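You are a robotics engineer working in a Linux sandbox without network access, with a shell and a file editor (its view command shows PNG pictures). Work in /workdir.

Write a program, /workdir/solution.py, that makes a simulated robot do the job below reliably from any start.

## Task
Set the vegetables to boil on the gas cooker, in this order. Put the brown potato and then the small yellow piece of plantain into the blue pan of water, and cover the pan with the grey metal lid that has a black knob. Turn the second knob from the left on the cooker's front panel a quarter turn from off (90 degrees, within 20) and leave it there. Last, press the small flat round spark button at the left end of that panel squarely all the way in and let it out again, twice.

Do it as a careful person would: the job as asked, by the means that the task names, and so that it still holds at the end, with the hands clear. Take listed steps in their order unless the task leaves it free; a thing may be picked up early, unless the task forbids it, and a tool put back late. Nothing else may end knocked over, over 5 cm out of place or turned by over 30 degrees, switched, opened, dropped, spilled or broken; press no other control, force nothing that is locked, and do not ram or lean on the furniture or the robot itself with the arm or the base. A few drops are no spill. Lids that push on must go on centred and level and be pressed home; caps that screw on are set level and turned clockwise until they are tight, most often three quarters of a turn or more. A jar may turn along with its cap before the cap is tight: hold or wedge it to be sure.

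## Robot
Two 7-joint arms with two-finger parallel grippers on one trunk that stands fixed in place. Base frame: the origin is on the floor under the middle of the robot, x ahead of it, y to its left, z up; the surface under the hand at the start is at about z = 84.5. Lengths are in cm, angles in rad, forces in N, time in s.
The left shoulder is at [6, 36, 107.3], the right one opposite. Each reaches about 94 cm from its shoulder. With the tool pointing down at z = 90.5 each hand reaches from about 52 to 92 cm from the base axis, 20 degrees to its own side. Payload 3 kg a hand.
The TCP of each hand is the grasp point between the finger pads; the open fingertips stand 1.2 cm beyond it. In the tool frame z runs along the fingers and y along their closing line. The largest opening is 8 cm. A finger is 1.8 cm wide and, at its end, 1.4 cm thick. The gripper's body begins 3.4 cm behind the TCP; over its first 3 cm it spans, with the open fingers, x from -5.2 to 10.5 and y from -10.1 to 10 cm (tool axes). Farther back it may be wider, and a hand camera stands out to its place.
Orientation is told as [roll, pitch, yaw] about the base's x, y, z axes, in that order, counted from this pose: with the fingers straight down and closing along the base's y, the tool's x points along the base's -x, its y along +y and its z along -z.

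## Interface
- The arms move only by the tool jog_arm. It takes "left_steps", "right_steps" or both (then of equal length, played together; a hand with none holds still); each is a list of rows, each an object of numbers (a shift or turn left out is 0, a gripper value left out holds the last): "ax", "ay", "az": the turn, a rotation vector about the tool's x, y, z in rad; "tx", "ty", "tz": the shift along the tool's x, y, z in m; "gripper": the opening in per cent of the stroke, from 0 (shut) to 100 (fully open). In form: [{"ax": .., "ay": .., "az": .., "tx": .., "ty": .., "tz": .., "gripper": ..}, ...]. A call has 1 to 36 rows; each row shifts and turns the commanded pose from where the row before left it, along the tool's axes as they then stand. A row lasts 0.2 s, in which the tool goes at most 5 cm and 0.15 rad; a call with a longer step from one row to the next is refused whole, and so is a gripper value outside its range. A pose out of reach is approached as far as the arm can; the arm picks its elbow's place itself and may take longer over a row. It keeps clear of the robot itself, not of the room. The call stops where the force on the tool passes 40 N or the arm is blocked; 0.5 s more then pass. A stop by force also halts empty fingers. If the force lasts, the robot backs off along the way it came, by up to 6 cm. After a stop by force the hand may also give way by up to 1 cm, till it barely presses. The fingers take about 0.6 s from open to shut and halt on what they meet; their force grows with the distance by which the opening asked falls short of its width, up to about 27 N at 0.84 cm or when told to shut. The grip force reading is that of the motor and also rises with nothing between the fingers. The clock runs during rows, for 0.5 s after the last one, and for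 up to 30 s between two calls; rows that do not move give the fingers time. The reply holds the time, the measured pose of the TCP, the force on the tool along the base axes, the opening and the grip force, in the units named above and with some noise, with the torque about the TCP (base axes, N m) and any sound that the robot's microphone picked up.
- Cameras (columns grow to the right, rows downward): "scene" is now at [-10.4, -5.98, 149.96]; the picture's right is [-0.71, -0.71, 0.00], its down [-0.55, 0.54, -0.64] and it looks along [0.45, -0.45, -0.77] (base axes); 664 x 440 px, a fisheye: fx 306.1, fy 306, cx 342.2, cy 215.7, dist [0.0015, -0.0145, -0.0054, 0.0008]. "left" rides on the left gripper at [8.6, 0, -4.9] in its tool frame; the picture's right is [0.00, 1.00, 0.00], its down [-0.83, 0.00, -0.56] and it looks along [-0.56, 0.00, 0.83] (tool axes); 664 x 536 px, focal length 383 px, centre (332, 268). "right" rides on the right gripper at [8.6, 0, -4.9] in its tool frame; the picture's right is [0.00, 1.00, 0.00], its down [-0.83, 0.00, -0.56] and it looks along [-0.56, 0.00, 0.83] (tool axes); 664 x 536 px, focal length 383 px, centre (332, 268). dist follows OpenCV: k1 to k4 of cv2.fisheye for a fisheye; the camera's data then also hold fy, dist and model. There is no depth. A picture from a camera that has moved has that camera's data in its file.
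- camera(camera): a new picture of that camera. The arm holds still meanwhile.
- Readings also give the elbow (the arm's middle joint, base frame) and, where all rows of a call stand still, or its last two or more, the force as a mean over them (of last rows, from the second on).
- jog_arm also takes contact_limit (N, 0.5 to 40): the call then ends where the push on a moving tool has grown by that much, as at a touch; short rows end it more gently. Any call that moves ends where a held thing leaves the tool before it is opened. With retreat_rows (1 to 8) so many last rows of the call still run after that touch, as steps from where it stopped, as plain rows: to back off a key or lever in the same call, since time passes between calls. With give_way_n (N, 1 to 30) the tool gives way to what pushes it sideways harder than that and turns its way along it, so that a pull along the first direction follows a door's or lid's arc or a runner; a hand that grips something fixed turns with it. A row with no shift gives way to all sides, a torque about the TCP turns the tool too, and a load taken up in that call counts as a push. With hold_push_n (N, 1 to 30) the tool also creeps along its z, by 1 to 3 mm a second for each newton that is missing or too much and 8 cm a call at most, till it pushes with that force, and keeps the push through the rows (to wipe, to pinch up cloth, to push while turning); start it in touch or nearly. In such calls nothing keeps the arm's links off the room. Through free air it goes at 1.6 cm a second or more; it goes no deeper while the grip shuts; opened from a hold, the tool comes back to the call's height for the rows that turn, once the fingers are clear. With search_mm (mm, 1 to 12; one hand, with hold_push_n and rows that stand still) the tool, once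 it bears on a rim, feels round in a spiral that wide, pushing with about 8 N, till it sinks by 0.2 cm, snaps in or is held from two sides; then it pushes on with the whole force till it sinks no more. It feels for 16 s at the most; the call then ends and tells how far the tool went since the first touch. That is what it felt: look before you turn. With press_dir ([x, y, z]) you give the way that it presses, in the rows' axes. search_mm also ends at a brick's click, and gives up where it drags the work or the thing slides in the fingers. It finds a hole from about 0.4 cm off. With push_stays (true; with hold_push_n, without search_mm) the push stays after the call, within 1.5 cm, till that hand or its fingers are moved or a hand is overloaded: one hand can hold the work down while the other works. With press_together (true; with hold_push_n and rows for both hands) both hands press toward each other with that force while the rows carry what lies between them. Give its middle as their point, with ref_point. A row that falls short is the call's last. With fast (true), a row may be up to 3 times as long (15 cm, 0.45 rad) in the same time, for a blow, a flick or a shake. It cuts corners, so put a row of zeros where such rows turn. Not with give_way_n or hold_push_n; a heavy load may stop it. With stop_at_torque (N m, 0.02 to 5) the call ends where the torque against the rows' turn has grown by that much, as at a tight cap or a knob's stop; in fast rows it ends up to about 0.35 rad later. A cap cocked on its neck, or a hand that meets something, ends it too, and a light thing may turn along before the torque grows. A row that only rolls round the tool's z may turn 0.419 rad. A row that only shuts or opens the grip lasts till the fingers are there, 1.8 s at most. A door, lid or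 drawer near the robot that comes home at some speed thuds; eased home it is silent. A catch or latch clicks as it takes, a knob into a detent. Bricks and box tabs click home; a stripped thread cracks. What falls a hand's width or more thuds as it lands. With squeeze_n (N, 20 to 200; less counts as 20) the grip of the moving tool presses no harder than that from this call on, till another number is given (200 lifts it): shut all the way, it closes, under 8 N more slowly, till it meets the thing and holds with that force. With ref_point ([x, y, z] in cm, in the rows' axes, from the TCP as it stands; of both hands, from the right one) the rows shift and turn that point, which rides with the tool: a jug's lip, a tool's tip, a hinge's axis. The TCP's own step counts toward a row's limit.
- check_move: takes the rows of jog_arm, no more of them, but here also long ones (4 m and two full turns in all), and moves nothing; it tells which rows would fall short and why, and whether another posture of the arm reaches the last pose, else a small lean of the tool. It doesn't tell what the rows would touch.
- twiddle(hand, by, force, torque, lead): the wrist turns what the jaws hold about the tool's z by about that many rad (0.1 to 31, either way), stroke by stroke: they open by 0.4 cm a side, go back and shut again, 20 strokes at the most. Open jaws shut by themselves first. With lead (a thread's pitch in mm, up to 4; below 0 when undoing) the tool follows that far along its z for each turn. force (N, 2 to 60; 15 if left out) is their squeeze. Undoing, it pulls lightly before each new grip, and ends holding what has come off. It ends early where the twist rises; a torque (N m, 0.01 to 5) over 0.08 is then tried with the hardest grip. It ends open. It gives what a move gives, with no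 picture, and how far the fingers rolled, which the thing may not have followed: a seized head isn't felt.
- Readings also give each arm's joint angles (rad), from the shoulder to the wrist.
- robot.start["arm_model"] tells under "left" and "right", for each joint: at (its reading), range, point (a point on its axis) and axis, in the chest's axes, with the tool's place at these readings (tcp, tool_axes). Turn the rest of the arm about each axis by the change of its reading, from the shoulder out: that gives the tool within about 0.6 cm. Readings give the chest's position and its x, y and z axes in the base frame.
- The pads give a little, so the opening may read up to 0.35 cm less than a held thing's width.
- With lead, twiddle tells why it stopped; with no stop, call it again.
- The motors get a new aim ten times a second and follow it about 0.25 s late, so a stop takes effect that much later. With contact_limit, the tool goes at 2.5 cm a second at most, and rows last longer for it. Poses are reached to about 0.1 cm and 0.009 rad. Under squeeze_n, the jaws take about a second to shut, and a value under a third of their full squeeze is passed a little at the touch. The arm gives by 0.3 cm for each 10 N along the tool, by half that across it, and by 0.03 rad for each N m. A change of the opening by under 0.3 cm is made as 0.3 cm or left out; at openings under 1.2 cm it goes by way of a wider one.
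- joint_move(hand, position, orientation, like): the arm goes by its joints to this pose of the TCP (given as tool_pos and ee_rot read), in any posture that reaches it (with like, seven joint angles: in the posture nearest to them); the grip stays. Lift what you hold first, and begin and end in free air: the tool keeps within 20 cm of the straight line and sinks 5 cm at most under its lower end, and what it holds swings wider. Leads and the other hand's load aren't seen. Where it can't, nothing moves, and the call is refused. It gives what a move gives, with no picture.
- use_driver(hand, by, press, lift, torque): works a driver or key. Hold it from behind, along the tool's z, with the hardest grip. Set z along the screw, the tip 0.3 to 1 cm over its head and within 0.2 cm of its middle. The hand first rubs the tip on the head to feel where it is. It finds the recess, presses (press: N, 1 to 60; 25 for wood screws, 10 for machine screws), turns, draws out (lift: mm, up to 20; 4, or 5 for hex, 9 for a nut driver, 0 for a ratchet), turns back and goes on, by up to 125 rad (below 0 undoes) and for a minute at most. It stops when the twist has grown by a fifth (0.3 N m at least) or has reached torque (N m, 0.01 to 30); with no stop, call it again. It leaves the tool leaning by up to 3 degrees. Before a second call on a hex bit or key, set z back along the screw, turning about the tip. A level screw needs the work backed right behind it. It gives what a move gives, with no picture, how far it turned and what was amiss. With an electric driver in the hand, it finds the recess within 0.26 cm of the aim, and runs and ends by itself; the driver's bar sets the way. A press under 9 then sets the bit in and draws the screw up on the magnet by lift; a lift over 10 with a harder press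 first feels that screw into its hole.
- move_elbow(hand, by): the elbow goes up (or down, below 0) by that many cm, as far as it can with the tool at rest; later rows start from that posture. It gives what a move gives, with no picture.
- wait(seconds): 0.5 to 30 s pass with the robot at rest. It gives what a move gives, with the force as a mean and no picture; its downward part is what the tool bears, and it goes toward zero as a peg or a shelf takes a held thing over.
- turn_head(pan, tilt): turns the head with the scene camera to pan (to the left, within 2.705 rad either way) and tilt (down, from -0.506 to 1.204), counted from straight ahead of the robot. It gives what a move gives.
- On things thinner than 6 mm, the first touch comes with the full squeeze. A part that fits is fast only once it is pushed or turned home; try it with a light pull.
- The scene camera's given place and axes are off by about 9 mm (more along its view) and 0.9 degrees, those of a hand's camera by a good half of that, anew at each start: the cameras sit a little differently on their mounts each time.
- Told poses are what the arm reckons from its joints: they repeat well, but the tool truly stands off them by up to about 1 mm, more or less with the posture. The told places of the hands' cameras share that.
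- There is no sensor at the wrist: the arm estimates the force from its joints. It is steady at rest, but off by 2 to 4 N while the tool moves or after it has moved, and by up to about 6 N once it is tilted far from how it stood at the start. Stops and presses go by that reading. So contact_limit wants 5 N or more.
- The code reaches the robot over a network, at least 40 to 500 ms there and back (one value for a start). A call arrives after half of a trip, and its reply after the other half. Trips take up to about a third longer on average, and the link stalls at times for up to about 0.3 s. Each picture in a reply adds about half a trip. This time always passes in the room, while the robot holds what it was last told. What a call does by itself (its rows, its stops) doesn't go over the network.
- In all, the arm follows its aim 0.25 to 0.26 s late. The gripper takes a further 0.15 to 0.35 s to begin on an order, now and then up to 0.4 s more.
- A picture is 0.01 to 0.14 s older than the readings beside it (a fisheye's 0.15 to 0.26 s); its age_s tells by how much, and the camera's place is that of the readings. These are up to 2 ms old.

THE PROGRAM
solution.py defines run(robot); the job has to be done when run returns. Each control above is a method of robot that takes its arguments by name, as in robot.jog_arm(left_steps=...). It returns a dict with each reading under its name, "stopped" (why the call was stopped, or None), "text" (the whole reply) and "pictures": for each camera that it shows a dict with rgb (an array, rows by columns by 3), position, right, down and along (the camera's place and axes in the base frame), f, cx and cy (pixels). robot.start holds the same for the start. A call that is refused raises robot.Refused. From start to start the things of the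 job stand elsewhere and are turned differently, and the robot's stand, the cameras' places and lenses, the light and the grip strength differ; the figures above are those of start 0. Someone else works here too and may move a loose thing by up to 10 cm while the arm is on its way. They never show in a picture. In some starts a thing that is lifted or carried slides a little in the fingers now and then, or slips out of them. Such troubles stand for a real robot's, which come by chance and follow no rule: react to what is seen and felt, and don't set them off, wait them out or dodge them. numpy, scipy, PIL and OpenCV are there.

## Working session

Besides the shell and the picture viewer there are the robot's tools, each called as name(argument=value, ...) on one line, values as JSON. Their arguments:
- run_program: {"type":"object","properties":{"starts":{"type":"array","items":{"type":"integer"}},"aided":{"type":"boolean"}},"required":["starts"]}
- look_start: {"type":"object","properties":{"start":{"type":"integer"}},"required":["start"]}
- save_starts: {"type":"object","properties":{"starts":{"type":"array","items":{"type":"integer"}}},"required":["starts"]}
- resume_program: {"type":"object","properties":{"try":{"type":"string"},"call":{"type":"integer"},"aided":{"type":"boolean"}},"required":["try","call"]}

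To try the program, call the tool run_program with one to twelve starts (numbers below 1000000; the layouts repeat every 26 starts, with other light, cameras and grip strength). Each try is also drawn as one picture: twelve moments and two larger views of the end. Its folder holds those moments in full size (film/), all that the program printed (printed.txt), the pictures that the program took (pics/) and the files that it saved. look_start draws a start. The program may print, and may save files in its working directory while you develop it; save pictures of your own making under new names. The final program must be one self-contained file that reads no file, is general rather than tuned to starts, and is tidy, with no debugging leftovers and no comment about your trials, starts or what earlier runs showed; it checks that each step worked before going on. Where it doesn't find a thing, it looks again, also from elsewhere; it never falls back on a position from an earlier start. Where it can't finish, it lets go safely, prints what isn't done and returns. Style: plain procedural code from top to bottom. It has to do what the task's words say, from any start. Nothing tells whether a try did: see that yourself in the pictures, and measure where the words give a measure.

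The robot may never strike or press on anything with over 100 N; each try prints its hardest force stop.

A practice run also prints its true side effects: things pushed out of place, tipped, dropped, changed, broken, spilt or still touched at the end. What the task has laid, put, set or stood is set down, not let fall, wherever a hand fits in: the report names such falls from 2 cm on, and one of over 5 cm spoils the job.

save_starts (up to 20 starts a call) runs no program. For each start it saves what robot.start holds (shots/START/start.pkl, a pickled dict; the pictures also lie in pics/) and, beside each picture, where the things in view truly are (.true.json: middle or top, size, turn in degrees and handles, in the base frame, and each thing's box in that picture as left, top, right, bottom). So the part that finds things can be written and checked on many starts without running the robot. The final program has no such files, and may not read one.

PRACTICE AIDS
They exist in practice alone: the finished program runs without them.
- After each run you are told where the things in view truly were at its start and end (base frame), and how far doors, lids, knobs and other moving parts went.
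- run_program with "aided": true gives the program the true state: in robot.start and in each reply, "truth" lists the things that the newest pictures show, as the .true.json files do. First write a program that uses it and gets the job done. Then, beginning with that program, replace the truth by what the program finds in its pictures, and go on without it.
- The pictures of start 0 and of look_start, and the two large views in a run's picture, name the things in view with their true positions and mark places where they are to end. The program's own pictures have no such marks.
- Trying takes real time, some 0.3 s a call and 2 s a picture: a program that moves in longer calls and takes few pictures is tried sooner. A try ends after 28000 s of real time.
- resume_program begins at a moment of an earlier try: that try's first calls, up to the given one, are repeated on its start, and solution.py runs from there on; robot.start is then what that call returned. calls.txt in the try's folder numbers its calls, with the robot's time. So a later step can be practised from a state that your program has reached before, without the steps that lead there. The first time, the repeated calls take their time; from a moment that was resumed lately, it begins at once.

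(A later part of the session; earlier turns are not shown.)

```bash
cd /workdir; ls; ls dev dev/src; wc -l dev/src/*.py solution.py; cat dev/all.sh dev/ev.sh
```

```text
__pycache__
dev
pics
runs
shots
solution.py
start0
view
dev:
all.sh
ba.py
cal6.pkl
data.py
ed.py
ev.sh
geo.py
lib.py
map1.py
map2.py
map3.py
mk.sh
parts
potato_hull.npy
sheet.py
shots.py
src
t1.py
t10.py
t11.py
t12.py
t13.py
t14.py
t15.py
t16.py
t17.py
t18.py
t19.py
t2.py
t20.py
t21.py
t22.py
t23.py
t24.py
t3.py
t4.py
t5.py
t6.py
t7.py
t8.py
t9.py
tab.py
v1.py
v10.py
v11.py
v12.py
v13.py
v14.py
v2.py
v3.py
v4.py
v5.py
v6.py
v7.py
v8.py
v9.py

dev/src:
a_kin.py
b_plan.py
c_move.py
d1_cam.py
d2_hob.py
d3_things.py
e_ways.py
f_truth.py
g_job.py
x_exp3.py
x_exp4.py
x_exp5.py
x_exp6.py
x_exp7.py
z_debug.py
   182 dev/src/a_kin.py
   198 dev/src/b_plan.py
   112 dev/src/c_move.py
    88 dev/src/d1_cam.py
    78 dev/src/d2_hob.py
   137 dev/src/d3_things.py
   173 dev/src/e_ways.py
    45 dev/src/f_truth.py
   405 dev/src/g_job.py
    82 dev/src/x_exp3.py
    12 dev/src/x_exp4.py
    28 dev/src/x_exp5.py
    13 dev/src/x_exp6.py
    20 dev/src/x_exp7.py
    53 dev/src/z_debug.py
  1432 solution.py
  3058 total
#!/bin/bash
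cd /workdir/dev; ./mk.sh a_kin.py b_plan.py c_move.py d1_cam.py d2_hob.py d3_things.py e_ways.py g_job.py "$@"
#!/bin/bash
# unusual events of a run
for d in /workdir/runs/$1_start*; do echo "== $(basename $d) joint moves: $(grep -c ' joint ' $d/log.txt)"; grep "STOP\|REFUSED\|thud\|-> None\|-> False" $d/log.txt | grep -v "move_lid>carry>jog.*as much as was asked" | sed 's/the commanded pose is now.*//; s/stopped in //' | cut -c1-${2:-210} | head -${3:-12}; done
```

```bash
cd /workdir/dev/src; cat a_kin.py b_plan.py c_move.py
```

```text
"""Potato and plantain into the pan, lid on, gas knob a quarter turn, spark button twice.

Lengths are in cm and angles in rad. A pose is a pair (position, axes) in the base frame.
The cooker's frame has its origin on the floor under the second knob: u runs into the
cooker, v to its left and z up.
"""
import itertools

import cv2
import numpy as np
from scipy.ndimage import gaussian_filter, gaussian_filter1d, label, median_filter
from scipy.optimize import least_squares
from scipy.sparse.csgraph import dijkstra
from scipy.spatial.distance import cdist
from scipy.spatial.transform import Rotation


# ---------------------------------------------------------------- geometry

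UP = np.array([0.0, 0.0, 1.0])
TOOL_DOWN = np.diag([-1.0, 1.0, -1.0])


def unit(v):
    return v / (np.linalg.norm(v, axis=-1, keepdims=True) + 1e-12)


def dot(a, b):
    return (a * b).sum(-1)


def turn(vector):
    return Rotation.from_rotvec(vector).as_matrix()


def turn_between(axes, goal):
    """The rotation vector that takes these axes to the goal, in the base frame."""
    return Rotation.from_matrix(goal @ np.swapaxes(axes, -1, -2)).as_rotvec()


def heading(angle):
    return np.stack([np.cos(angle), np.sin(angle), np.zeros_like(angle)], -1)


def apart(a, b):
    """Level distance between two points."""
    return np.hypot(a[0] - b[0], a[1] - b[1])


def at_height(point, z):
    return np.array([point[0], point[1], z])


def between(start, goal, step, step_turn):
    """Poses along the straight way from one pose to another, the first left out."""
    rotation = turn_between(start[1], goal[1])
    count = int(max(np.linalg.norm(goal[0] - start[0]) / step, np.linalg.norm(rotation) / step_turn)) + 1
    return [(start[0] + (goal[0] - start[0]) * i / count, turn(rotation * i / count) @ start[1])
            for i in range(1, count + 1)]


def subdivided(poses, step, step_turn):
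    return [p for start, goal in zip(poses, poses[1:]) for p in between(start, goal, step, step_turn)]


def to_base(world, points):
    return world["origin"] + np.asarray(points, float) @ world["axes"].T


def to_cooker(world, points):
    return (points - world["origin"]) @ world["axes"]


# ---------------------------------------------------------------- the arms

HANDS = ("left", "right")
OTHER = {"left": "right", "right": "left"}
MIRROR = {"right": np.array([1.0, 1.0, 1.0]), "left": np.array([1.0, -1.0, 1.0])}
SHOULDER = np.array([6.0, -36.0, 107.3])      # the right one; the left arm is its mirror image
UPPER_ARM, FOREARM, ELBOW_OFFSET, WRIST_OFFSET, HAND_LENGTH = 31.6, 38.4, 8.25, 8.8, 20.7
SENSE = np.array([1, 1, 1, -1, 1, -1, 1])
LOW = np.array([-2.862, -1.728, -2.862, 0.45, -2.862, -0.576, -3.648])
HIGH = np.array([2.862, 1.728, 2.862, 3.037, 2.862, 3.124, 2.077])
OPEN = 8.0

# Balls that cover an arm: link (7 is the tool), middle in that link's axes, radius.
BALLS = np.array([
    (0, 0, 0, -19, 6.3), (0, 0, 0, -12, 6.3), (0, 0, -3, -6, 6.3), (0, 0, -7, 0, 6.3),
    (1, 0, 0, 0, 6.3), (1, 0, 0, 7, 6.3), (1, 0, -6, 3, 6.3), (1, 0, -12, 0, 6.3), (1, 0, -18, 0, 6.3),
    (2, 0, 0, -8, 6.2), (2, 4, 3, -4, 6.0), (2, 8.25, 7, 0, 5.8),
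    (3, 0, 0, 0, 5.8), (3, 0, 0, 7, 5.8), (3, -4, 4, 3, 6.0), (3, -8.25, 9, 0, 6.2),
    (4, 0, 0, -24, 6.0), (4, 0, 3.5, -19, 5.2), (4, 0, 7, -14.5, 4.3), (4, 0, 8.5, -10, 4.1),
    (4, 0, 8.5, -5.5, 4.5), (4, 0, 8.2, 0, 5.4),
    (5, 0, 0, 0, 5.3), (5, 4.4, 0, 0, 5.3), (5, 8.8, 3.5, 0, 5.3), (5, 8.8, -2, 0, 5.0),
    (7, 0, 0, -13.5, 5.0), (7, 0, -6.3, -12.3, 3.0),
    *[(7, 0, y, z, 3.1) for y in (-7.7, -3.8, 0, 3.8, 7.7) for z in (-6.3, -8.5)],
    (7, 9.2, 0, -6.1, 2.2), (7, 5.5, 0, -8.5, 2.0), (7, -3.6, 0, -6.3, 2.4)])
LINK, RADII = BALLS[:, 0].astype(int), BALLS[:, 4]
MOVING = LINK >= 2
OWN_PAIRS = np.argwhere((LINK[:, None] <= 1) & (LINK >= 5) | (LINK[:, None] <= 3) & (LINK == 7)).T


def link_frames(hand, q):
    """Origins (n, 8, 3) and axes (n, 8, 3, 3) of the seven links and the tool."""
    angles = np.atleast_2d(q) * SENSE + [0, 0, 0, 0, 0, np.pi, np.pi / 4]
    chain = ((0, 0, 0), (0, 0, -1), (0, UPPER_ARM, 1), (ELBOW_OFFSET, 0, 1),
             (-ELBOW_OFFSET, FOREARM, -1), (0, 0, 1), (WRIST_OFFSET, 0, 1))
    x, y, z = (np.tile(axis, (len(angles), 1)) for axis in np.eye(3))
    origin = np.tile(SHOULDER, (len(angles), 1))
    origins, axes = [], []
    for (a, d, twist), angle in zip(chain, angles.T):
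        if twist:
            y, z = twist * z, -twist * y
        origin = origin + a * x + d * z
        c, s = np.cos(angle)[:, None], np.sin(angle)[:, None]
        x, y = c * x + s * y, c * y - s * x
        origins.append(origin)
        axes.append(np.stack([x, y, z], -1))
    origins.append(origin + HAND_LENGTH * z)
    axes.append(np.stack([(y - x) / np.sqrt(2), -(x + y) / np.sqrt(2) * MIRROR[hand][1], z], -1))
    return np.stack(origins, 1) * MIRROR[hand], np.stack(axes, 1) * MIRROR[hand][:, None]


def joint_margin(q):
    return np.minimum(q - LOW, HIGH - q).min(-1)


def postures(hand, pose):
    """Joint readings (n, 7) that reach a tool pose, for readings all over the last joint's range."""
    rolls = np.linspace(LOW[6], HIGH[6], 100)
    tx, ty, tz = (pose[1] * MIRROR[hand][:, None] * MIRROR[hand]).T
    x6 = -np.cos(rolls)[:, None] * tx + np.sin(rolls)[:, None] * ty
    span = pose[0] * MIRROR[hand] - HAND_LENGTH * tz - WRIST_OFFSET * x6 - SHOULDER
    upper, fore = np.hypot(UPPER_ARM, ELBOW_OFFSET), np.hypot(FOREARM, ELBOW_OFFSET)
    found = []
    with np.errstate(invalid="ignore", divide="ignore"):
        q4 = (np.arctan(ELBOW_OFFSET / UPPER_ARM) + np.arctan(ELBOW_OFFSET / FOREARM)
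              + np.arccos((dot(span, span) - upper ** 2 - fore ** 2) / (2 * upper * fore)))
        c4, s4 = np.cos(q4)[:, None], -np.sin(q4)[:, None]
        across = UPPER_ARM * s4 + ELBOW_OFFSET * (c4 - 1)
        along = UPPER_ARM * c4 - ELBOW_OFFSET * s4 + FOREARM
        a, b = dot(span, x6), -span @ tz
        for branch in (1, -1):
            wrist = np.arctan2(a, b) + branch * np.arccos(along[:, 0] / np.hypot(a, b))
            c6, s6 = np.cos(wrist)[:, None], np.sin(wrist)[:, None]
            x5, y4 = c6 * x6 + s6 * tz, s6 * x6 - c6 * tz
            x4 = (span - along * y4) / across
            q5 = np.arctan2(-dot(x5, np.cross(x4, y4)), dot(x5, x4))
            q6 = (np.pi + 2 - wrist) % (2 * np.pi) - 2
            x3, z3 = c4 * x4 - s4 * y4, s4 * x4 + c4 * y4
            for flip in (1, -1):
                q1, q2 = np.arctan2(flip * z3[:, 1], flip * z3[:, 0]), flip * np.arccos(z3[:, 2])
                x2 = np.stack([np.cos(q2) * np.cos(q1), np.cos(q2) * np.sin(q1), -np.sin(q2)], -1)
                q3 = np.arctan2(x3[:, 1] * np.cos(q1) - x3[:, 0] * np.sin(q1), dot(x3, x2))
                found.append(np.stack([q1, q2, q3, q4, q5, q6, rolls], -1))
        found = np.concatenate(found)
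        return found[joint_margin(found) > 0.08]


def follow(hand, q, poses):
    """Joint readings (poses, n, 7) as arms in n postures jog through close poses, and their worst misses."""
    track, miss = [], np.zeros(len(q))
    for position, goal in poses:
        for _ in range(2):
            origins, axes = link_frames(hand, q)
            spin = axes[:, :7, :, 2] * SENSE[:, None] * MIRROR[hand][1]
            rates = np.concatenate([np.cross(spin, origins[:, 7:] - origins[:, :7]) / 100, spin], 2)
            error = np.c_[(position - origins[:, 7]) / 100, turn_between(axes[:, 7], goal)]
            normal = np.swapaxes(rates, 1, 2) @ rates + 1e-5 * np.eye(6)
            q = q + (rates @ np.linalg.solve(normal, error[..., None]))[..., 0]
        miss = np.maximum(miss, 100 * np.linalg.norm(error[:, :3], axis=1))
        track.append(q)
    return np.array(track), miss


def arm_balls(hand, q):
    """Middles (n, balls, 3) of the balls that cover an arm, and the tool's positions and axes."""
    origins, axes = link_frames(hand, q)
    local = BALLS[:, 1:4] * np.where(LINK[:, None] == 7, MIRROR[hand], 1)
    return origins[:, LINK] + np.einsum("nbij,bj->nbi", axes[:, LINK], local), origins[:, 7], axes[:, 7]


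# ---------------------------------------------------------------- the room

COUNTER_TOP, GRATE_TOP = 88.5, 87.6

# The fitted kitchen round the cooker, as boxes: from and to in u, v and z.
FURNITURE = np.array([
    (0.5, 70, -29.5, 19.5, 0, 85.5),          # cooker
    (7, 53, -29, 18, 0, GRATE_TOP),           # pan supports
    (53, 70, -29.5, 19.5, 0, 102),            # cooker's back
    (-2, 1, -27, 10.5, 78, 82.3),             # knobs
    (-5.1, 1, -28, 18, 70.8, 73.5),           # oven handle
    (-2, 70, 26.5, 250, 0, COUNTER_TOP),      # left counter
    (46, 60, 32, 47, 0, 97),                  # soap tub
    (42, 70, 58, 250, 0, 122),                # taps
    (-2, 70, 115, 250, 0, 115),               # things beyond the sink
    (-250, 0, -250, -40, 0, COUNTER_TOP),     # right counter
    (0, 70, -250, -46, 0, COUNTER_TOP),
    (-250, 70, -250, -58, 0, 122),            # things on the right counter
    (60, 90, -250, 250, 0, 250),              # wall
    (23, 70, -250, 250, 136, 250),            # wall cupboards
    (-14, 30, 105, 250, 136, 250),
    (-250, 70, -250, -42, 150, 250)], float)

# The space over the hob and the counter where the loose things may be.
WORKTOPS = np.array([(0, 55, -29, 52, 0, 96.5), (0, 15, 52, 64, 0, 96.5)])

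# The wall cupboards' open doors, as upright slabs: both ends in u and v, half thickness, from and to in z.
DOORS = np.array([(28.4, -9.8, 8, 18.5, 2.5, 136, 250), (24, 25, -11, 39, 2.5, 136, 250),
                  (22, 66, -10, 78, 2.5, 136, 250)], float)

# The robot's platform, mast and head as boxes and the feet of its arms as slabs, in the base frame.
TRUNK = np.array([(-21, 16.2, -49, 49, 0, 73.3), (-21, -13, -4, 4, 74, 150), (-24, -2, -14, 14, 142, 170)], float)
FEET = np.array([(-1, y, front, y, radius, 74, top) for y in (-36, 36)
                 for front, radius, top in ((5, 10.6, 77.2), (7.4, 8.3, 82.8), (7.4, 7.3, 84.8))])


def box_distance(points, boxes):
    nearest = np.full(points.shape[:-1], np.inf)
    for box in boxes:
        x, y, z = (np.maximum(box[2 * i] - points[..., i], points[..., i] - box[2 * i + 1]) for i in range(3))
        outside = np.sqrt(np.maximum(x, 0) ** 2 + np.maximum(y, 0) ** 2 + np.maximum(z, 0) ** 2)
        nearest = np.minimum(nearest, outside + np.minimum(np.maximum(np.maximum(x, y), z), 0))
    return nearest


def slab_distance(points, slabs):
    nearest = np.full(points.shape[:-1], np.inf)
    for u0, v0, u1, v1, radius, bottom, top in slabs:
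        u, v, du, dv = points[..., 0] - u0, points[..., 1] - v0, u1 - u0, v1 - v0
        share = np.clip((u * du + v * dv) / (du * du + dv * dv + 1e-9), 0, 1)
        side = np.hypot(u - share * du, v - share * dv) - radius
        rise = np.maximum(bottom - points[..., 2], points[..., 2] - top)
        outside = np.hypot(np.maximum(side, 0), np.maximum(rise, 0))
        nearest = np.minimum(nearest, outside + np.minimum(np.maximum(side, rise), 0))
    return nearest


def loose_slabs(world, ignore):
    """The loose things where they were last seen, as upright slabs in the cooker's frame."""
    slabs = []
    for name, thing in world["things"].items():
        if name in ignore:
            continue
        u, v, z = to_cooker(world, thing["place"])
        for radius, top in SHAPES[name]:
            slabs.append((u, v, u, v, radius, 0, z + top))
        if name == "pan" and "handle" in thing:
            tip = to_cooker(world, thing["place"] + HANDLE_REACH * thing["handle"])
            slabs.append((u, v, tip[0], tip[1], 1.5, z - 2.3, z))
        elif name == "pan":
            slabs.append((u, v, u, v, HANDLE_REACH + 1.5, z - 2.3, z))
    return slabs


def missing(world):
    """The names of the loose things whose places aren't known."""
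    known = (*world["things"], *world["in pan"], world["held"] and world["held"]["name"])
    return [name for name in SHAPES if name not in known]


def clearance(world, hand, q, opening=OPEN, load=0.0, ignore=()):
    """The room that an arm has in each posture. The hand's counts threefold, as its shape is well known.

    With no opening the fingers are left out. Load is the radius of a thing between them,
    which has to stay low over the worktops.
    """
    balls, position, axes = arm_balls(hand, q)
    extra = [(0, 0, 0, load)] if load else []
    if opening is not None:
        extra += [(0, side * (opening / 2 + y), z, radius) for side in (-1, 1)
                  for y, z, radius in ((0.7, 0.2, 1.1), (1.3, -2.0, 1.4))]
    extra = np.array(extra).reshape(-1, 4)
    points = np.concatenate([balls[:, MOVING], position[:, None] + extra[:, :3] @ np.swapaxes(axes, 1, 2)], 1)
    radii = np.r_[RADII[MOVING], extra[:, 3]]
    weights = np.r_[np.where(LINK[MOVING] == 7, 3, 1), np.full(len(extra), 3)]
    local = to_cooker(world, points)
    boxes = np.vstack([FURNITURE, WORKTOPS]) if missing(world) else FURNITURE
    room = np.minimum(box_distance(local, boxes), slab_distance(local, loose_slabs(world, ignore)))
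    fixed = np.minimum.reduce([slab_distance(local, DOORS), box_distance(points, TRUNK), slab_distance(points, FEET)])
    if "other arm" not in ignore:
        other = arm_balls(OTHER[hand], joints(world, OTHER[hand]))[0][0]
        gaps = (cdist(points.reshape(-1, 3), other) - RADII).min(1)
        fixed = np.minimum(fixed, gaps.reshape(fixed.shape) - 1)
    first, second = OWN_PAIRS
    own = np.linalg.norm(balls[:, first] - balls[:, second], axis=-1) - RADII[first] - RADII[second]
    least = np.minimum(np.minimum((room - radii) * weights, fixed - radii).min(1), own.min(1))
    if load:
        u, _, z = to_cooker(world, position).T
        least = np.minimum(least, np.minimum(u + 4, 112 - z))
    return least


# ---------------------------------------------------------------- planning

def strain(room, margin):
    """The cost of passing near obstacles and joint limits; infinite where too near."""
    cost = 0.25 * np.maximum(5 - room, 0) ** 2 + 40 * np.maximum(0.35 - margin, 0) ** 2
    return np.where((room > 0.8) & (margin > 0.08), cost, np.inf)


def track_strain(world, hand, q, poses, **fit):
    """For arms that stand in the first pose in n postures: the cost of jogging through the others."""
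    track, miss = follow(hand, q, poses[:1] + subdivided(poses, 2.0, 0.12))
    jump = np.abs(np.diff(track, axis=0)).max((0, 2), initial=0)
    margin = joint_margin(track).min(0)
    cost = np.full(len(q), np.inf)
    good = (miss < 0.5) & (jump < 0.45) & (margin > 0.08)
    if good.any():
        room = clearance(world, hand, track[:, good].reshape(-1, 7), **fit).reshape(len(track), -1).min(0)
        cost[good] = strain(room, margin[good]) + 10 * np.maximum(jump[good] - 0.2, 0)
    return cost


def best_posture(world, hand, poses, **fit):
    """The cost of the best posture in the first pose from which the others can be jogged, and that posture."""
    choices = [postures(hand, pose) for pose in (poses[-1], poses[len(poses) // 2], poses[0])]
    if min(map(len, choices)) == 0:
        return np.inf, None
    for q in choices:
        cost = strain(clearance(world, hand, q, **fit), joint_margin(q))
        if np.isinf(cost).all():
            return np.inf, None
    q = q[np.isfinite(cost)]
    q = q[::len(q) // 24 + 1]
    cost = track_strain(world, hand, q, poses, **fit) + 0.4 * np.linalg.norm(q - joints(world, hand), axis=1)
    return cost.min(), q[cost.argmin()]


def ranked_ways(world, ways, **fit):
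    """The workable ones of some ways, best first. A way has a hand, poses and a cost; it gains a posture."""
    found = []
    for way in sorted(ways, key=lambda way: way["cost"]):
        if found and (way["cost"] + 1.0 > found[0]["total"] or len(found) >= 20):
            break
        cost, q = best_posture(world, way["hand"], way["poses"], **fit)
        if np.isfinite(cost):
            found = sorted(found + [dict(way, total=way["cost"] + cost, q=q)], key=lambda way: way["total"])
    return found


def route(world, hand, goal, shunned, **fit):
    """Postures that lead to the goal by free straight joint moves, past some shunned postures; or None."""
    ends = np.array([joints(world, hand), goal])
    end_room = clearance(world, hand, ends, **fit)

    def free(a, b, wanted):
        q = np.linspace(a, b, int(np.abs(a - b).sum() / 0.05) + 2)
        if shunned and cdist(q, shunned).min() < 0.12:
            return False
        needed = np.minimum(wanted, (end_room - 0.4 + 4 * cdist(q, ends)).min(1))
        return all((clearance(world, hand, q[part], **fit) > needed[part]).all()
                   for part in (slice(None, None, 6), slice(None)))

    if free(*ends, 4.0):
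        return [goal]
    for count, spread, wanted in ((200, 0.35, 4.0), (400, 0.6, 3.5), (600, 1.0, 2.5), (600, 0.5, 1.5)):
        share = np.clip(world["random"].uniform(-0.3, 1.3, (count, 1)), 0, 1)
        noise = world["random"].normal(size=(count, 7)) * world["random"].uniform(0.1, 1, (count, 1))
        nodes = np.clip(ends[0] + share * (goal - ends[0]) + spread * noise, LOW + 0.2, HIGH - 0.2)
        nodes = np.vstack([ends, nodes[clearance(world, hand, nodes, **fit) > wanted + 1]])
        lengths, passed = cdist(nodes, nodes) ** 1.2 + 0.3, set()
        for _ in range(200):
            distance, before = dijkstra(lengths, indices=0, return_predecessors=True)
            if np.isinf(distance[1]):
                break
            path = [1]
            while path[0]:
                path.insert(0, before[path[0]])
            for a, b in zip(path, path[1:]):
                if (a, b) not in passed and not free(nodes[a], nodes[b], wanted):
                    lengths[a, b] = lengths[b, a] = 0
                    break
                passed.add((a, b))
            else:
                return list(nodes[path[1:]])
    return None


# ---------------------------------------------------------------- moving

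def note(world, reply):
    world["readings"] = reply
    return reply


def joints(world, hand):
    return np.array(world["readings"][hand + "_joint angles"])


def tool_pose(world, hand):
    axes = Rotation.from_euler("xyz", world["readings"][hand + "_ee_rot"]).as_matrix() @ TOOL_DOWN
    return np.array(world["readings"][hand + "_tool_pos"]), axes


def finger_gap(world, hand):
    return world["readings"][hand + "_gripper_width"]


def shifted(pose, shift):
    return pose[0] + shift, pose[1]


def backed(pose, distance):
    return shifted(pose, -distance * pose[1][:, 2])


def jog(world, hand, poses, step=3.0, step_turn=0.12, **options):
    """Takes the tool through poses in straight lines; tells why it was stopped, or None."""
    path = [tool_pose(world, hand)]
    path += subdivided(path + list(poses), step, step_turn)
    rows = [dict(zip(("tx", "ty", "tz", "ax", "ay", "az"),
                     np.r_[(b[0] - a[0]) @ a[1] / 100, turn_between(a[1], b[1]) @ a[1]].tolist()))
            for a, b in zip(path, path[1:])]
    for first in range(0, len(rows), 36):
        reply = note(world, world["robot"].jog_arm(**{hand + "_steps": rows[first:first + 36]}, **options))
        if reply["stopped"]:
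            return reply["stopped"]
    return "fell short" if np.linalg.norm(tool_pose(world, hand)[0] - path[-1][0]) > 0.7 else None


def set_fingers(world, hand, opening, **options):
    rows = [{"gripper": float(np.clip(100 * opening / OPEN, 0, 100))}]
    note(world, world["robot"].jog_arm(**{hand + "_steps": rows}, **options))
    return finger_gap(world, hand)


def travel(world, hand, goal, **fit):
    """Takes an arm to a posture by short joint moves, round those that are refused; tells whether it arrived."""
    shunned = []
    for stride in (0.7, 0.3, 0.3, 0.2):
        path = route(world, hand, goal, shunned[1:], **fit)
        if path is None:
            break
        try:
            for q in np.vstack([np.linspace(a, b, int(np.abs(b - a).max() / stride) + 2)[1:]
                                for a, b in zip([joints(world, hand)] + path, path)]):
                origins, axes = link_frames(hand, q)
                orientation = Rotation.from_matrix(axes[0, 7] @ TOOL_DOWN).as_euler("xyz")
                if note(world, world["robot"].joint_move(hand=hand, position=origins[0, 7].tolist(),
                                                         orientation=orientation.tolist(), like=q.tolist()))["stopped"]:
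                    return False
            return True
        except world["robot"].Refused:
            shunned.append(q)
    return False


def can_jog(world, hand, poses, **fit):
    """The cost of jogging through poses from where the arm stands."""
    return track_strain(world, hand, joints(world, hand)[None], [tool_pose(world, hand)] + list(poses), **fit)[0]


def park(world, hand):
    """Folds an arm away from the work and the furniture."""
    q = np.array([(swing, lean, 0, fold, 0, wrist, -0.8) for swing in np.linspace(-2.4, 1.2, 19)
                  for lean, fold, wrist in ((-0.5, 2.6, 1.3), (-0.9, 2.7, 1.4), (-0.9, 2.7, 0.8))])
    work = np.array([(-30, 50, -30, 50, 0, 130)])
    away = box_distance(to_cooker(world, arm_balls(hand, q)[0][:, MOVING]), work) - RADII[MOVING]
    room = clearance(world, hand, q)
    cost = 0.6 * np.linalg.norm(q - joints(world, hand), axis=1) - 0.3 * np.minimum(away, 12).mean(1) * 3
    cost += strain(room - 2, joint_margin(q))
    for goal in q[np.argsort(cost)[:min(4, np.isfinite(cost).sum())]]:
        if travel(world, hand, goal):
            world["parked"].add(hand)
            return True
    return False


def reach(world, ways, **fit):
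    """Brings a hand to the first pose of the best way, able to jog through the rest; gives that way, or None."""
    ways = [dict(way, cost=way["cost"] + (way["hand"] in world["parked"])) for way in ways]
    alone = dict(fit, ignore=(*fit.get("ignore", ()), "other arm"))
    passing = dict(fit, ignore=(), opening=OPEN if fit.get("opening") is None else fit["opening"])
    for way in ranked_ways(world, ways, **alone)[:4]:
        hand, poses = way["hand"], way["poses"]
        if OTHER[hand] not in world["parked"]:
            park(world, OTHER[hand])
        world["parked"].discard(hand)
        direct = max(can_jog(world, hand, poses, **fit), can_jog(world, hand, poses[:1], **passing))
        if way["cost"] + direct < way["total"] + 1.0:
            arrived = not jog(world, hand, poses[:1], step=2.0 if world["held"] else 4.0)
        else:
            arrived = travel(world, hand, way["q"], **passing)
        if arrived and np.isfinite(can_jog(world, hand, poses, **fit)):
            return way
        if world["held"] and not holds(world):
            break
    return None
```

```bash
cd /workdir/dev/src; cat d1_cam.py d2_hob.py d3_things.py
```

```text
# ---------------------------------------------------------------- the hands' cameras

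CAMERA_PLACE = np.array([8.6, 0.0, -4.9])     # in the tool's frame, as are its right, down and along
CAMERA_AXES = np.array([(0.0, 1.0, 0.0), (-0.8269, 0.0, -0.5623), (-0.5623, 0.0, 0.8269)]).T
MOUNT_PLAY = np.array([0.3, 0.3, 0.6, 0.006, 0.006, 0.006])

# Two outer edges of an open finger's black tip, from end to end in the tool's frame.
FINGER_EDGES = np.array([((0.88, 4.98, 0.65), (0.88, 4.98, -0.65)), ((0.65, 4.78, -0.62), (-0.55, 4.78, -0.62))])


def remounted(picture, position, axes, mount):
    """The picture as taken from a camera pose that is shifted and turned a little in its own axes."""
    return dict(picture, position=position + axes @ mount[:3], axes=axes @ turn(mount[3:]))


def project(picture, points):
    """The columns and rows at which points show; far outside the picture for points behind the camera."""
    local = (points - picture["position"]) @ picture["axes"]
    slopes = np.where(local[..., 2:] > 1, local[..., :2] / np.maximum(local[..., 2:], 1), 50)
    return picture["f"] * slopes + [picture["cx"] - 0.5, picture["cy"] - 0.5]


def sight_lines(picture, pixels):
    slopes = (pixels - np.array([picture["cx"] - 0.5, picture["cy"] - 0.5])) / picture["f"]
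    return np.concatenate([slopes, np.ones_like(slopes[..., :1])], -1) @ picture["axes"].T


def on_level(picture, lines, z):
    """Where lines of sight meet a height; very far off for those that don't go down."""
    return picture["position"] + lines * (z - picture["position"][2]) / np.minimum(lines[..., 2:], -1e-3)


def level_grid(middle, half, step):
    """A square table of points round a middle, with x along its rows and y along its columns."""
    offsets = np.arange(-half, half + step / 2, step)
    return middle + np.stack([*np.meshgrid(offsets, offsets), np.zeros((len(offsets),) * 2)], -1)


def values_at(image, pixels):
    """An image's values at a table of columns and rows, with NaN outside it."""
    return cv2.remap(image, pixels.astype(np.float32), None, cv2.INTER_LINEAR, borderValue=(np.nan,) * 4)


def steepest_rise(profiles, offsets):
    """For each row of values: the offset at which it rises most steeply, and that slope."""
    slopes = gaussian_filter1d(np.nan_to_num(np.gradient(profiles, offsets, axis=1)), 2, axis=1)
    return offsets[slopes.argmax(1)], slopes.max(1)


def camera_mount(picture):
    """How a hand's camera is shifted and turned on its mount, from the open fingers in its picture."""
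    grey = gaussian_filter(picture["rgb"].mean(2, dtype=np.float32), 0.7)
    edges = np.array([np.linspace(*edge * [1, side, 1], 40)[::side] for side in (-1, 1) for edge in FINGER_EDGES])
    points, ahead = edges.reshape(-1, 3), np.gradient(edges, axis=1).reshape(-1, 3)

    def outline(mount, shifts=0.0):
        view = remounted(picture, CAMERA_PLACE, CAMERA_AXES, mount)
        pixels = project(view, points - shifts)
        return pixels, unit(project(view, points - shifts + ahead) - pixels)[..., ::-1] * [1, -1]

    shifts = np.array(list(itertools.product(*[np.arange(-1.2, 1.21, 0.1)] * 2, np.arange(-2.4, 2.41, 0.2))))
    pixels, normals = outline(np.zeros(6), (shifts @ CAMERA_AXES.T)[:, None])
    contrast = values_at(grey, pixels + 4 * normals) - values_at(grey, pixels - 4 * normals)
    mount = np.r_[shifts[np.nan_to_num(np.clip(contrast, -50, 80), nan=30).mean(1).argmax()], 0, 0, 0]
    for span in (8, 3):
        pixels, normals = outline(mount)
        offsets = np.arange(-span, span + 0.1, 0.2)
        found, slope = steepest_rise(values_at(grey, pixels[:, None] + offsets[:, None] * normals[:, None]), offsets)
        seen = pixels + found[:, None] * normals
        mount = least_squares(lambda x: np.r_[dot(seen - outline(x)[0], normals)[slope > 10] / 0.4, x / MOUNT_PLAY],
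                              mount, loss="soft_l1", x_scale=MOUNT_PLAY).x
    return mount


def develop(picture, mount):
    """Adds the camera's true pose to a picture, and its red, green and blue on a scale of ratios of light."""
    smooth = cv2.GaussianBlur(picture["rgb"].astype(np.float32), (0, 0), 0.8)
    tones = np.log((smooth + 6) / (280 - smooth))
    tones[400:, :165] = tones[400:, -165:] = np.nan           # the open fingers
    axes = np.stack([picture["right"], picture["down"], picture["along"]], 1)
    return remounted(dict(picture, tones=tones), np.array(picture["position"]), axes, mount)


def snap(world, hand):
    picture, mounts = world["robot"].camera(camera=hand)["pictures"][hand], world["mounts"][hand]
    if finger_gap(world, hand) > OPEN - 0.05 and len(mounts) < 7:
        mounts.append(camera_mount(picture))
    return develop(picture, np.median(mounts, axis=0))
# ---------------------------------------------------------------- seeing the cooker

HOB = np.array([29.85, -5.3, 87.35])          # the middle of the pan supports
KNOB, BUTTON = np.array([0.0, 0.0, 79.8]), np.array([0.4, 15.3, 79.7])
PANEL_IN, PANEL_UP, PANEL_LEFT = np.array([(0.976, 0.0, -0.22), (0.22, 0.0, 0.976), (0.0, 1.0, 0.0)])
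KNOB_STEP, KNOB_TOP, MARK_RADIUS = 8.0, 1.75, 1.21


def support_bars():
    """The black bars of the pan supports, as pairs of level points from the hob's middle."""
    bars = []
    for burner in itertools.product((-11.45, 11.45), (-11.75, 11.75)):
        for u, v in itertools.product((-1, 0, 1), repeat=2):
            rim = np.array([u * (10.8 if u * burner[0] > 0 else 11.45), v * 10.9])
            if u and v:
                bars += [(burner + rim, burner + rim * share) for share in ((0.37, 0.37), (0, 1), (1, 0))]
            elif u or v:
                bars.append((burner + rim, burner + rim * 0.21))
    return np.array(bars)


def match_hob(picture, middle, half, step, yaws):
    """The best match of the pan supports round a place, facing the robot: its score, middle and yaw."""
    grid = level_grid(at_height(middle, HOB[2]), half + 33, step)
    light = values_at(picture["tones"].mean(2), project(picture, grid))
    disc = cv2.getStructuringElement(cv2.MORPH_ELLIPSE, (int(0.8 / step) * 2 + 1,) * 2)
    ridges = np.minimum(cv2.morphologyEx(np.nan_to_num(light), cv2.MORPH_BLACKHAT, disc), 0.6) * np.isfinite(light)
    size, matches = round(33 / step), []
    places = grid[size:-size, size:-size]
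    for yaw in yaws:
        pattern = np.zeros((2 * size + 1,) * 2, np.uint8)
        bars = (support_bars() @ turn(yaw * UP)[:2, :2].T / step + size) * 16
        cv2.polylines(pattern, np.round(bars).astype(np.int32), False, 255, 1, cv2.LINE_AA, shift=4)
        pattern = gaussian_filter(pattern / np.float32(255), 0.3 / step)
        pattern -= gaussian_filter(pattern, 1.0 / step)
        scores = cv2.matchTemplate(ridges, pattern / np.maximum(pattern, 0).sum(), cv2.TM_CCORR)
        scores *= unit(places[..., :2]) @ heading(yaw)[:2] > 0.6
        matches.append((scores.max(), places.reshape(-1, 3)[scores.argmax()], yaw))
    return max(matches, key=lambda match: match[0])


def find_hob(picture):
    """How well a picture shows the hob, with the origin and the axes that it gives to the cooker's frame."""
    _, middle, yaw = match_hob(picture, picture["position"], 85, 0.4, np.radians(np.arange(-90, 90, 2)))
    score, middle, yaw = match_hob(picture, middle, 1.5, 0.1, yaw + np.radians(np.arange(-2, 2, 0.25)))
    return score, middle - turn(yaw * UP) @ HOB, turn(yaw * UP)


def red_mark(world, picture, top):
    """The column and row of the red mark near the middle of a knob's top, or None."""
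    pixels = project(picture, to_base(world, top + level_grid(0, 3.2, 0.04)[..., :2] @ [PANEL_LEFT, PANEL_UP]))
    red, green, blue = np.moveaxis(values_at(np.log(picture["rgb"] + np.float32(6)), pixels), -1, 0)
    redness = cv2.morphologyEx(np.nan_to_num(red - np.maximum(green, blue)), cv2.MORPH_TOPHAT, np.ones((13, 13)))
    redness = gaussian_filter(redness, 1.5)
    patches = label(redness > redness.max() / 2)[0]
    mark = patches == patches.flat[redness.argmax()]
    return pixels[mark].mean(0) if redness.max() > 0.2 and 60 < mark.sum() < 280 else None


def read_panel(world, picture):
    """Sets the cooker's frame right by the first and third knobs; gives the second one's angle, or None."""
    tops = KNOB - KNOB_TOP * PANEL_IN + KNOB_STEP * np.outer((1, -1, 0), PANEL_LEFT)
    marks = [red_mark(world, picture, top) for top in tops]
    if any(mark is None for mark in marks):
        return None

    def frame(x):
        return dict(origin=to_base(world, x[:3]), axes=world["axes"] @ turn(x[3] * UP))

    def misfits(x):
        pointers = np.array([PANEL_UP, PANEL_UP, np.cos(x[4]) * PANEL_UP - np.sin(x[4]) * PANEL_LEFT])
        return np.r_[(project(picture, to_base(frame(x), tops + MARK_RADIUS * pointers)) - marks).ravel(), 4 * x[2]]

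    fit = least_squares(misfits, [0, 0, 0, 0, np.pi / 3])
    if np.abs(fit.fun).max() > 4:
        return None
    world.update(frame(fit.x * [1, 1, 0, 1, 1]))
    return fit.x[4]
# ---------------------------------------------------------------- seeing the loose things

PAN_RADIUS, PAN_RIM, LID_KNOB_RISE = 6.9, 96.1, 4.1
WIDTH = {"potato": 5.6, "plantain": 3.7, "lid": 3.2}       # the lid is known by its knob

# The height of a thing's middle on a worktop, a radius within it, one beyond it and its least contrast in tint.
LOOKS = {"potato": (91.2, 1.6, 5.4, 0.3), "plantain": (89.9, 0.9, 3.1, 0.6), "lid": (91.7, 0.9, 2.5, 1.2)}
RISE = {"potato": 0.7, "plantain": -0.2, "lid": 0.1}        # of a thing's middle over that of its outlines
AROUND = heading(np.linspace(0, 2 * np.pi, 72, endpoint=False))


def tint(world, picture, name):
    """An image that is high where a picture has the colour of a thing; the orange floor is blanked."""
    red, green, blue = np.moveaxis(picture["tones"], -1, 0)
    if name == "lid":
        return -(red + green + blue) / 3
    lines = sight_lines(picture, np.moveaxis(np.indices(red.shape)[::-1], 0, -1))
    counter, hob = (to_cooker(world, on_level(picture, lines, z)) for z in (COUNTER_TOP, 84))
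    worktop = (counter[..., 0] > -1) & (counter[..., 1] > 27) | (hob[..., 0] > 3) & (np.abs(hob[..., 1] + 5) < 24)
    if name == "plantain":
        return np.minimum(green - blue, 0.75 * (red - blue)) * worktop
    return (red - blue) * (worktop & (green - (red + blue) / 2 < 0.25))


def view_grid(picture, z, step):
    """The points of a level table that show in a picture, with their columns and rows."""
    aim = on_level(picture, picture["axes"][:, 2], z)
    grid = level_grid(aim, min(1.1 * np.linalg.norm(aim - picture["position"]), 50), step)
    return grid, project(picture, grid)


def glimpse(world, picture, name, z=None):
    """The place over a worktop where a patch of a thing's colour and size stands out most, or None."""
    height, inner, outer, least = LOOKS[name]
    grid, pixels = view_grid(picture, z or height, 0.25)
    scale = picture["f"] / np.linalg.norm(grid - picture["position"], axis=-1, keepdims=True)
    image = cv2.GaussianBlur(tint(world, picture, name), (0, 0), 1.5)
    inside, outside = (np.array([values_at(image, pixels + radius * scale * way[:2]) for way in AROUND[::4]])
                       for radius in (inner, outer))
    contrasts = np.sort(np.minimum(inside - outside, 1.8), axis=0)
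    scores = np.nan_to_num(contrasts[1:5].mean(0) - 0.1 * np.ptp(inside, axis=0)) * np.isfinite(contrasts[10])
    local = to_cooker(world, grid)
    scores *= (box_distance(local * [1, 1, 0.5], WORKTOPS) < 0) & (box_distance(local, FURNITURE) > 0)
    return grid.reshape(-1, 3)[scores.argmax()] if scores.max() > least else None


def sight(world, picture, name, near):
    """Where a thing's middle shows at the height of a place, with its outline if all of it shows; or None."""
    place = glimpse(world, picture, name, near[2])
    if place is None:
        return None
    image, (_, inner, outer, _) = tint(world, picture, name), LOOKS[name]
    radii = np.arange(inner, outer, 0.03)
    for _ in range(2):
        line = unit(place - picture["position"])
        across = unit(np.cross(picture["axes"][:, 1], line))
        ways = AROUND[:, :2] @ np.array([across, np.cross(line, across)])
        profiles = values_at(image, project(picture, place + radii[:, None] * ways[:, None]))
        if np.isnan(profiles[:, len(radii) // 2]).any():
            return dict(place=place, outline=None, eye=picture["position"])
        low, high = np.nanpercentile(profiles[:, -8:], 70), np.percentile(profiles[:, :4], 15)
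        within = np.clip((profiles - low) / (high - low), 0.3, 0.7)
        extent = median_filter(steepest_rise(-within, radii)[0], 5, mode="wrap")
        middle = 2 / 3 * extent ** 3 @ ways / (extent ** 2).sum()
        place = on_level(picture, place + middle - picture["position"], near[2])
    return dict(place=place, outline=extent[:, None] * ways - middle, eye=picture["position"])


def widths_and_slants(place, sightings):
    """A thing's width along each level heading, and how far from opposite the fingers would touch it there."""
    rises, spans = [], []
    for seen in sightings:
        line = seen["place"] - seen["eye"]
        rises.append(-AROUND @ line / line[2])
        outline = seen["outline"] * (place[2] - seen["eye"][2]) / line[2]
        spans.append(np.ptp(outline @ unit(AROUND + rises[-1][:, None] * UP).T, axis=0))
    spans, rise = gaussian_filter1d(spans, 2, mode="wrap"), np.mean(rises, axis=0)
    upward = ((rises - rise) * spans).sum(0) / ((rises - rise) ** 2).sum(0)
    widths = spans.mean(0) - upward * rise
    sideways = (np.roll(widths, 1) - np.roll(widths, -1)) * len(AROUND) / (4 * np.pi)
    return widths, np.hypot(upward, sideways) / widths


def measure(name, sightings):
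    """A thing's place, and the heading to close along if that matters, from three sightings that agree; or None."""
    eyes = np.array([seen["eye"] for seen in sightings])
    lines = unit(np.array([seen["place"] for seen in sightings]) - eyes)
    across = np.eye(3) - lines[:, :, None] * lines[:, None]
    place = np.linalg.solve(across.sum(0), np.einsum("nij,nj->i", across, eyes))
    misfit = np.linalg.norm(np.cross(lines, place - eyes), axis=1).max()
    widths, slants = widths_and_slants(place, sightings)
    if misfit > 0.7 or not 85 < place[2] < 103 or not 0.65 < widths.min() / WIDTH[name] < 1.3:
        return None
    closing = None
    if name == "potato":
        closing = 2 * np.pi * (slants + 0.15 * widths).argmin() / len(AROUND)
    elif name == "plantain" and widths.min() < WIDTH[name] - 0.35:
        closing = 2 * np.pi * widths.argmin() / len(AROUND) + np.pi / 2
    return dict(place=place + RISE[name] * UP, closing=closing)


def pan_rim(picture):
    """The middle of the pan's blue rim, or None where it doesn't show."""
    grid, pixels = view_grid(picture, PAN_RIM, 0.15)
    blue = picture["tones"][..., 2] - picture["tones"][..., 0]
    level = np.nan_to_num(np.clip(values_at(blue, pixels), 0, 0.6))
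    rings = (cv2.dilate(level, np.ones((3, 3))), PAN_RADIUS + 0.1), (-level, PAN_RADIUS - 0.7)
    scores = sum(np.roll(image, -np.round(radius / 0.15 * way[1::-1]).astype(int), (0, 1))
                 for way in AROUND[::2] for image, radius in rings)
    place = grid.reshape(-1, 3)[scores.argmax()]
    radii = PAN_RADIUS + np.arange(-0.9, 0.7, 0.02)
    extent, slope = steepest_rise(values_at(blue, project(picture, place + radii[:, None] * AROUND[:, None])), radii)
    edge = (place + extent[:, None] * AROUND)[:, :2]
    fit = least_squares(lambda x: np.where(slope > 0.8, np.linalg.norm(edge - x, axis=1) - PAN_RADIUS, 1), place[:2],
                        loss="cauchy", f_scale=0.1)
    return at_height(fit.x, PAN_RIM) if (np.abs(fit.fun) < 0.2).sum() > 26 else None


def pan_handle(pictures, rim):
    """The heading of the pan's handle: a bright stem and then a black bar."""
    ways = heading(np.radians(np.arange(0, 360, 2.0)))[:, None]
    spine, scores = rim - 0.8 * UP + np.arange(8.5, 20, 0.5)[:, None] * ways, 0
    for picture in pictures:
        light = np.array([values_at(picture["tones"].mean(2), project(picture, spine + side * np.cross(UP, ways)))
                          for side in (-1.6, -0.7, 0, 0.7, 1.6)])
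        contrasts = np.minimum(light[0], light[4]) - light[1:4].mean(0)
        contrasts[:, :4] = light[1:4, :, :2].max((0, 2))[:, None] - light[1:4, :, 4:8].mean(0) - 0.5
        scores += np.nan_to_num(np.clip(contrasts, -0.6, 1.0)).sum(1)
    return ways[gaussian_filter1d(scores, 1, mode="wrap").argmax(), 0]


def plantain_in_hand(world, hand):
    position, axes = tool_pose(world, hand)
    picture = snap(world, hand)
    pixels = project(picture, position + level_grid(0, 0.7, 0.1) @ picture["axes"].T + 0.8 * axes[:, 2])
    red, green, blue = np.median(values_at(picture["tones"], pixels), axis=(0, 1))
    return green - blue > 0.8 and green - (red + blue) / 2 > 0.1
```

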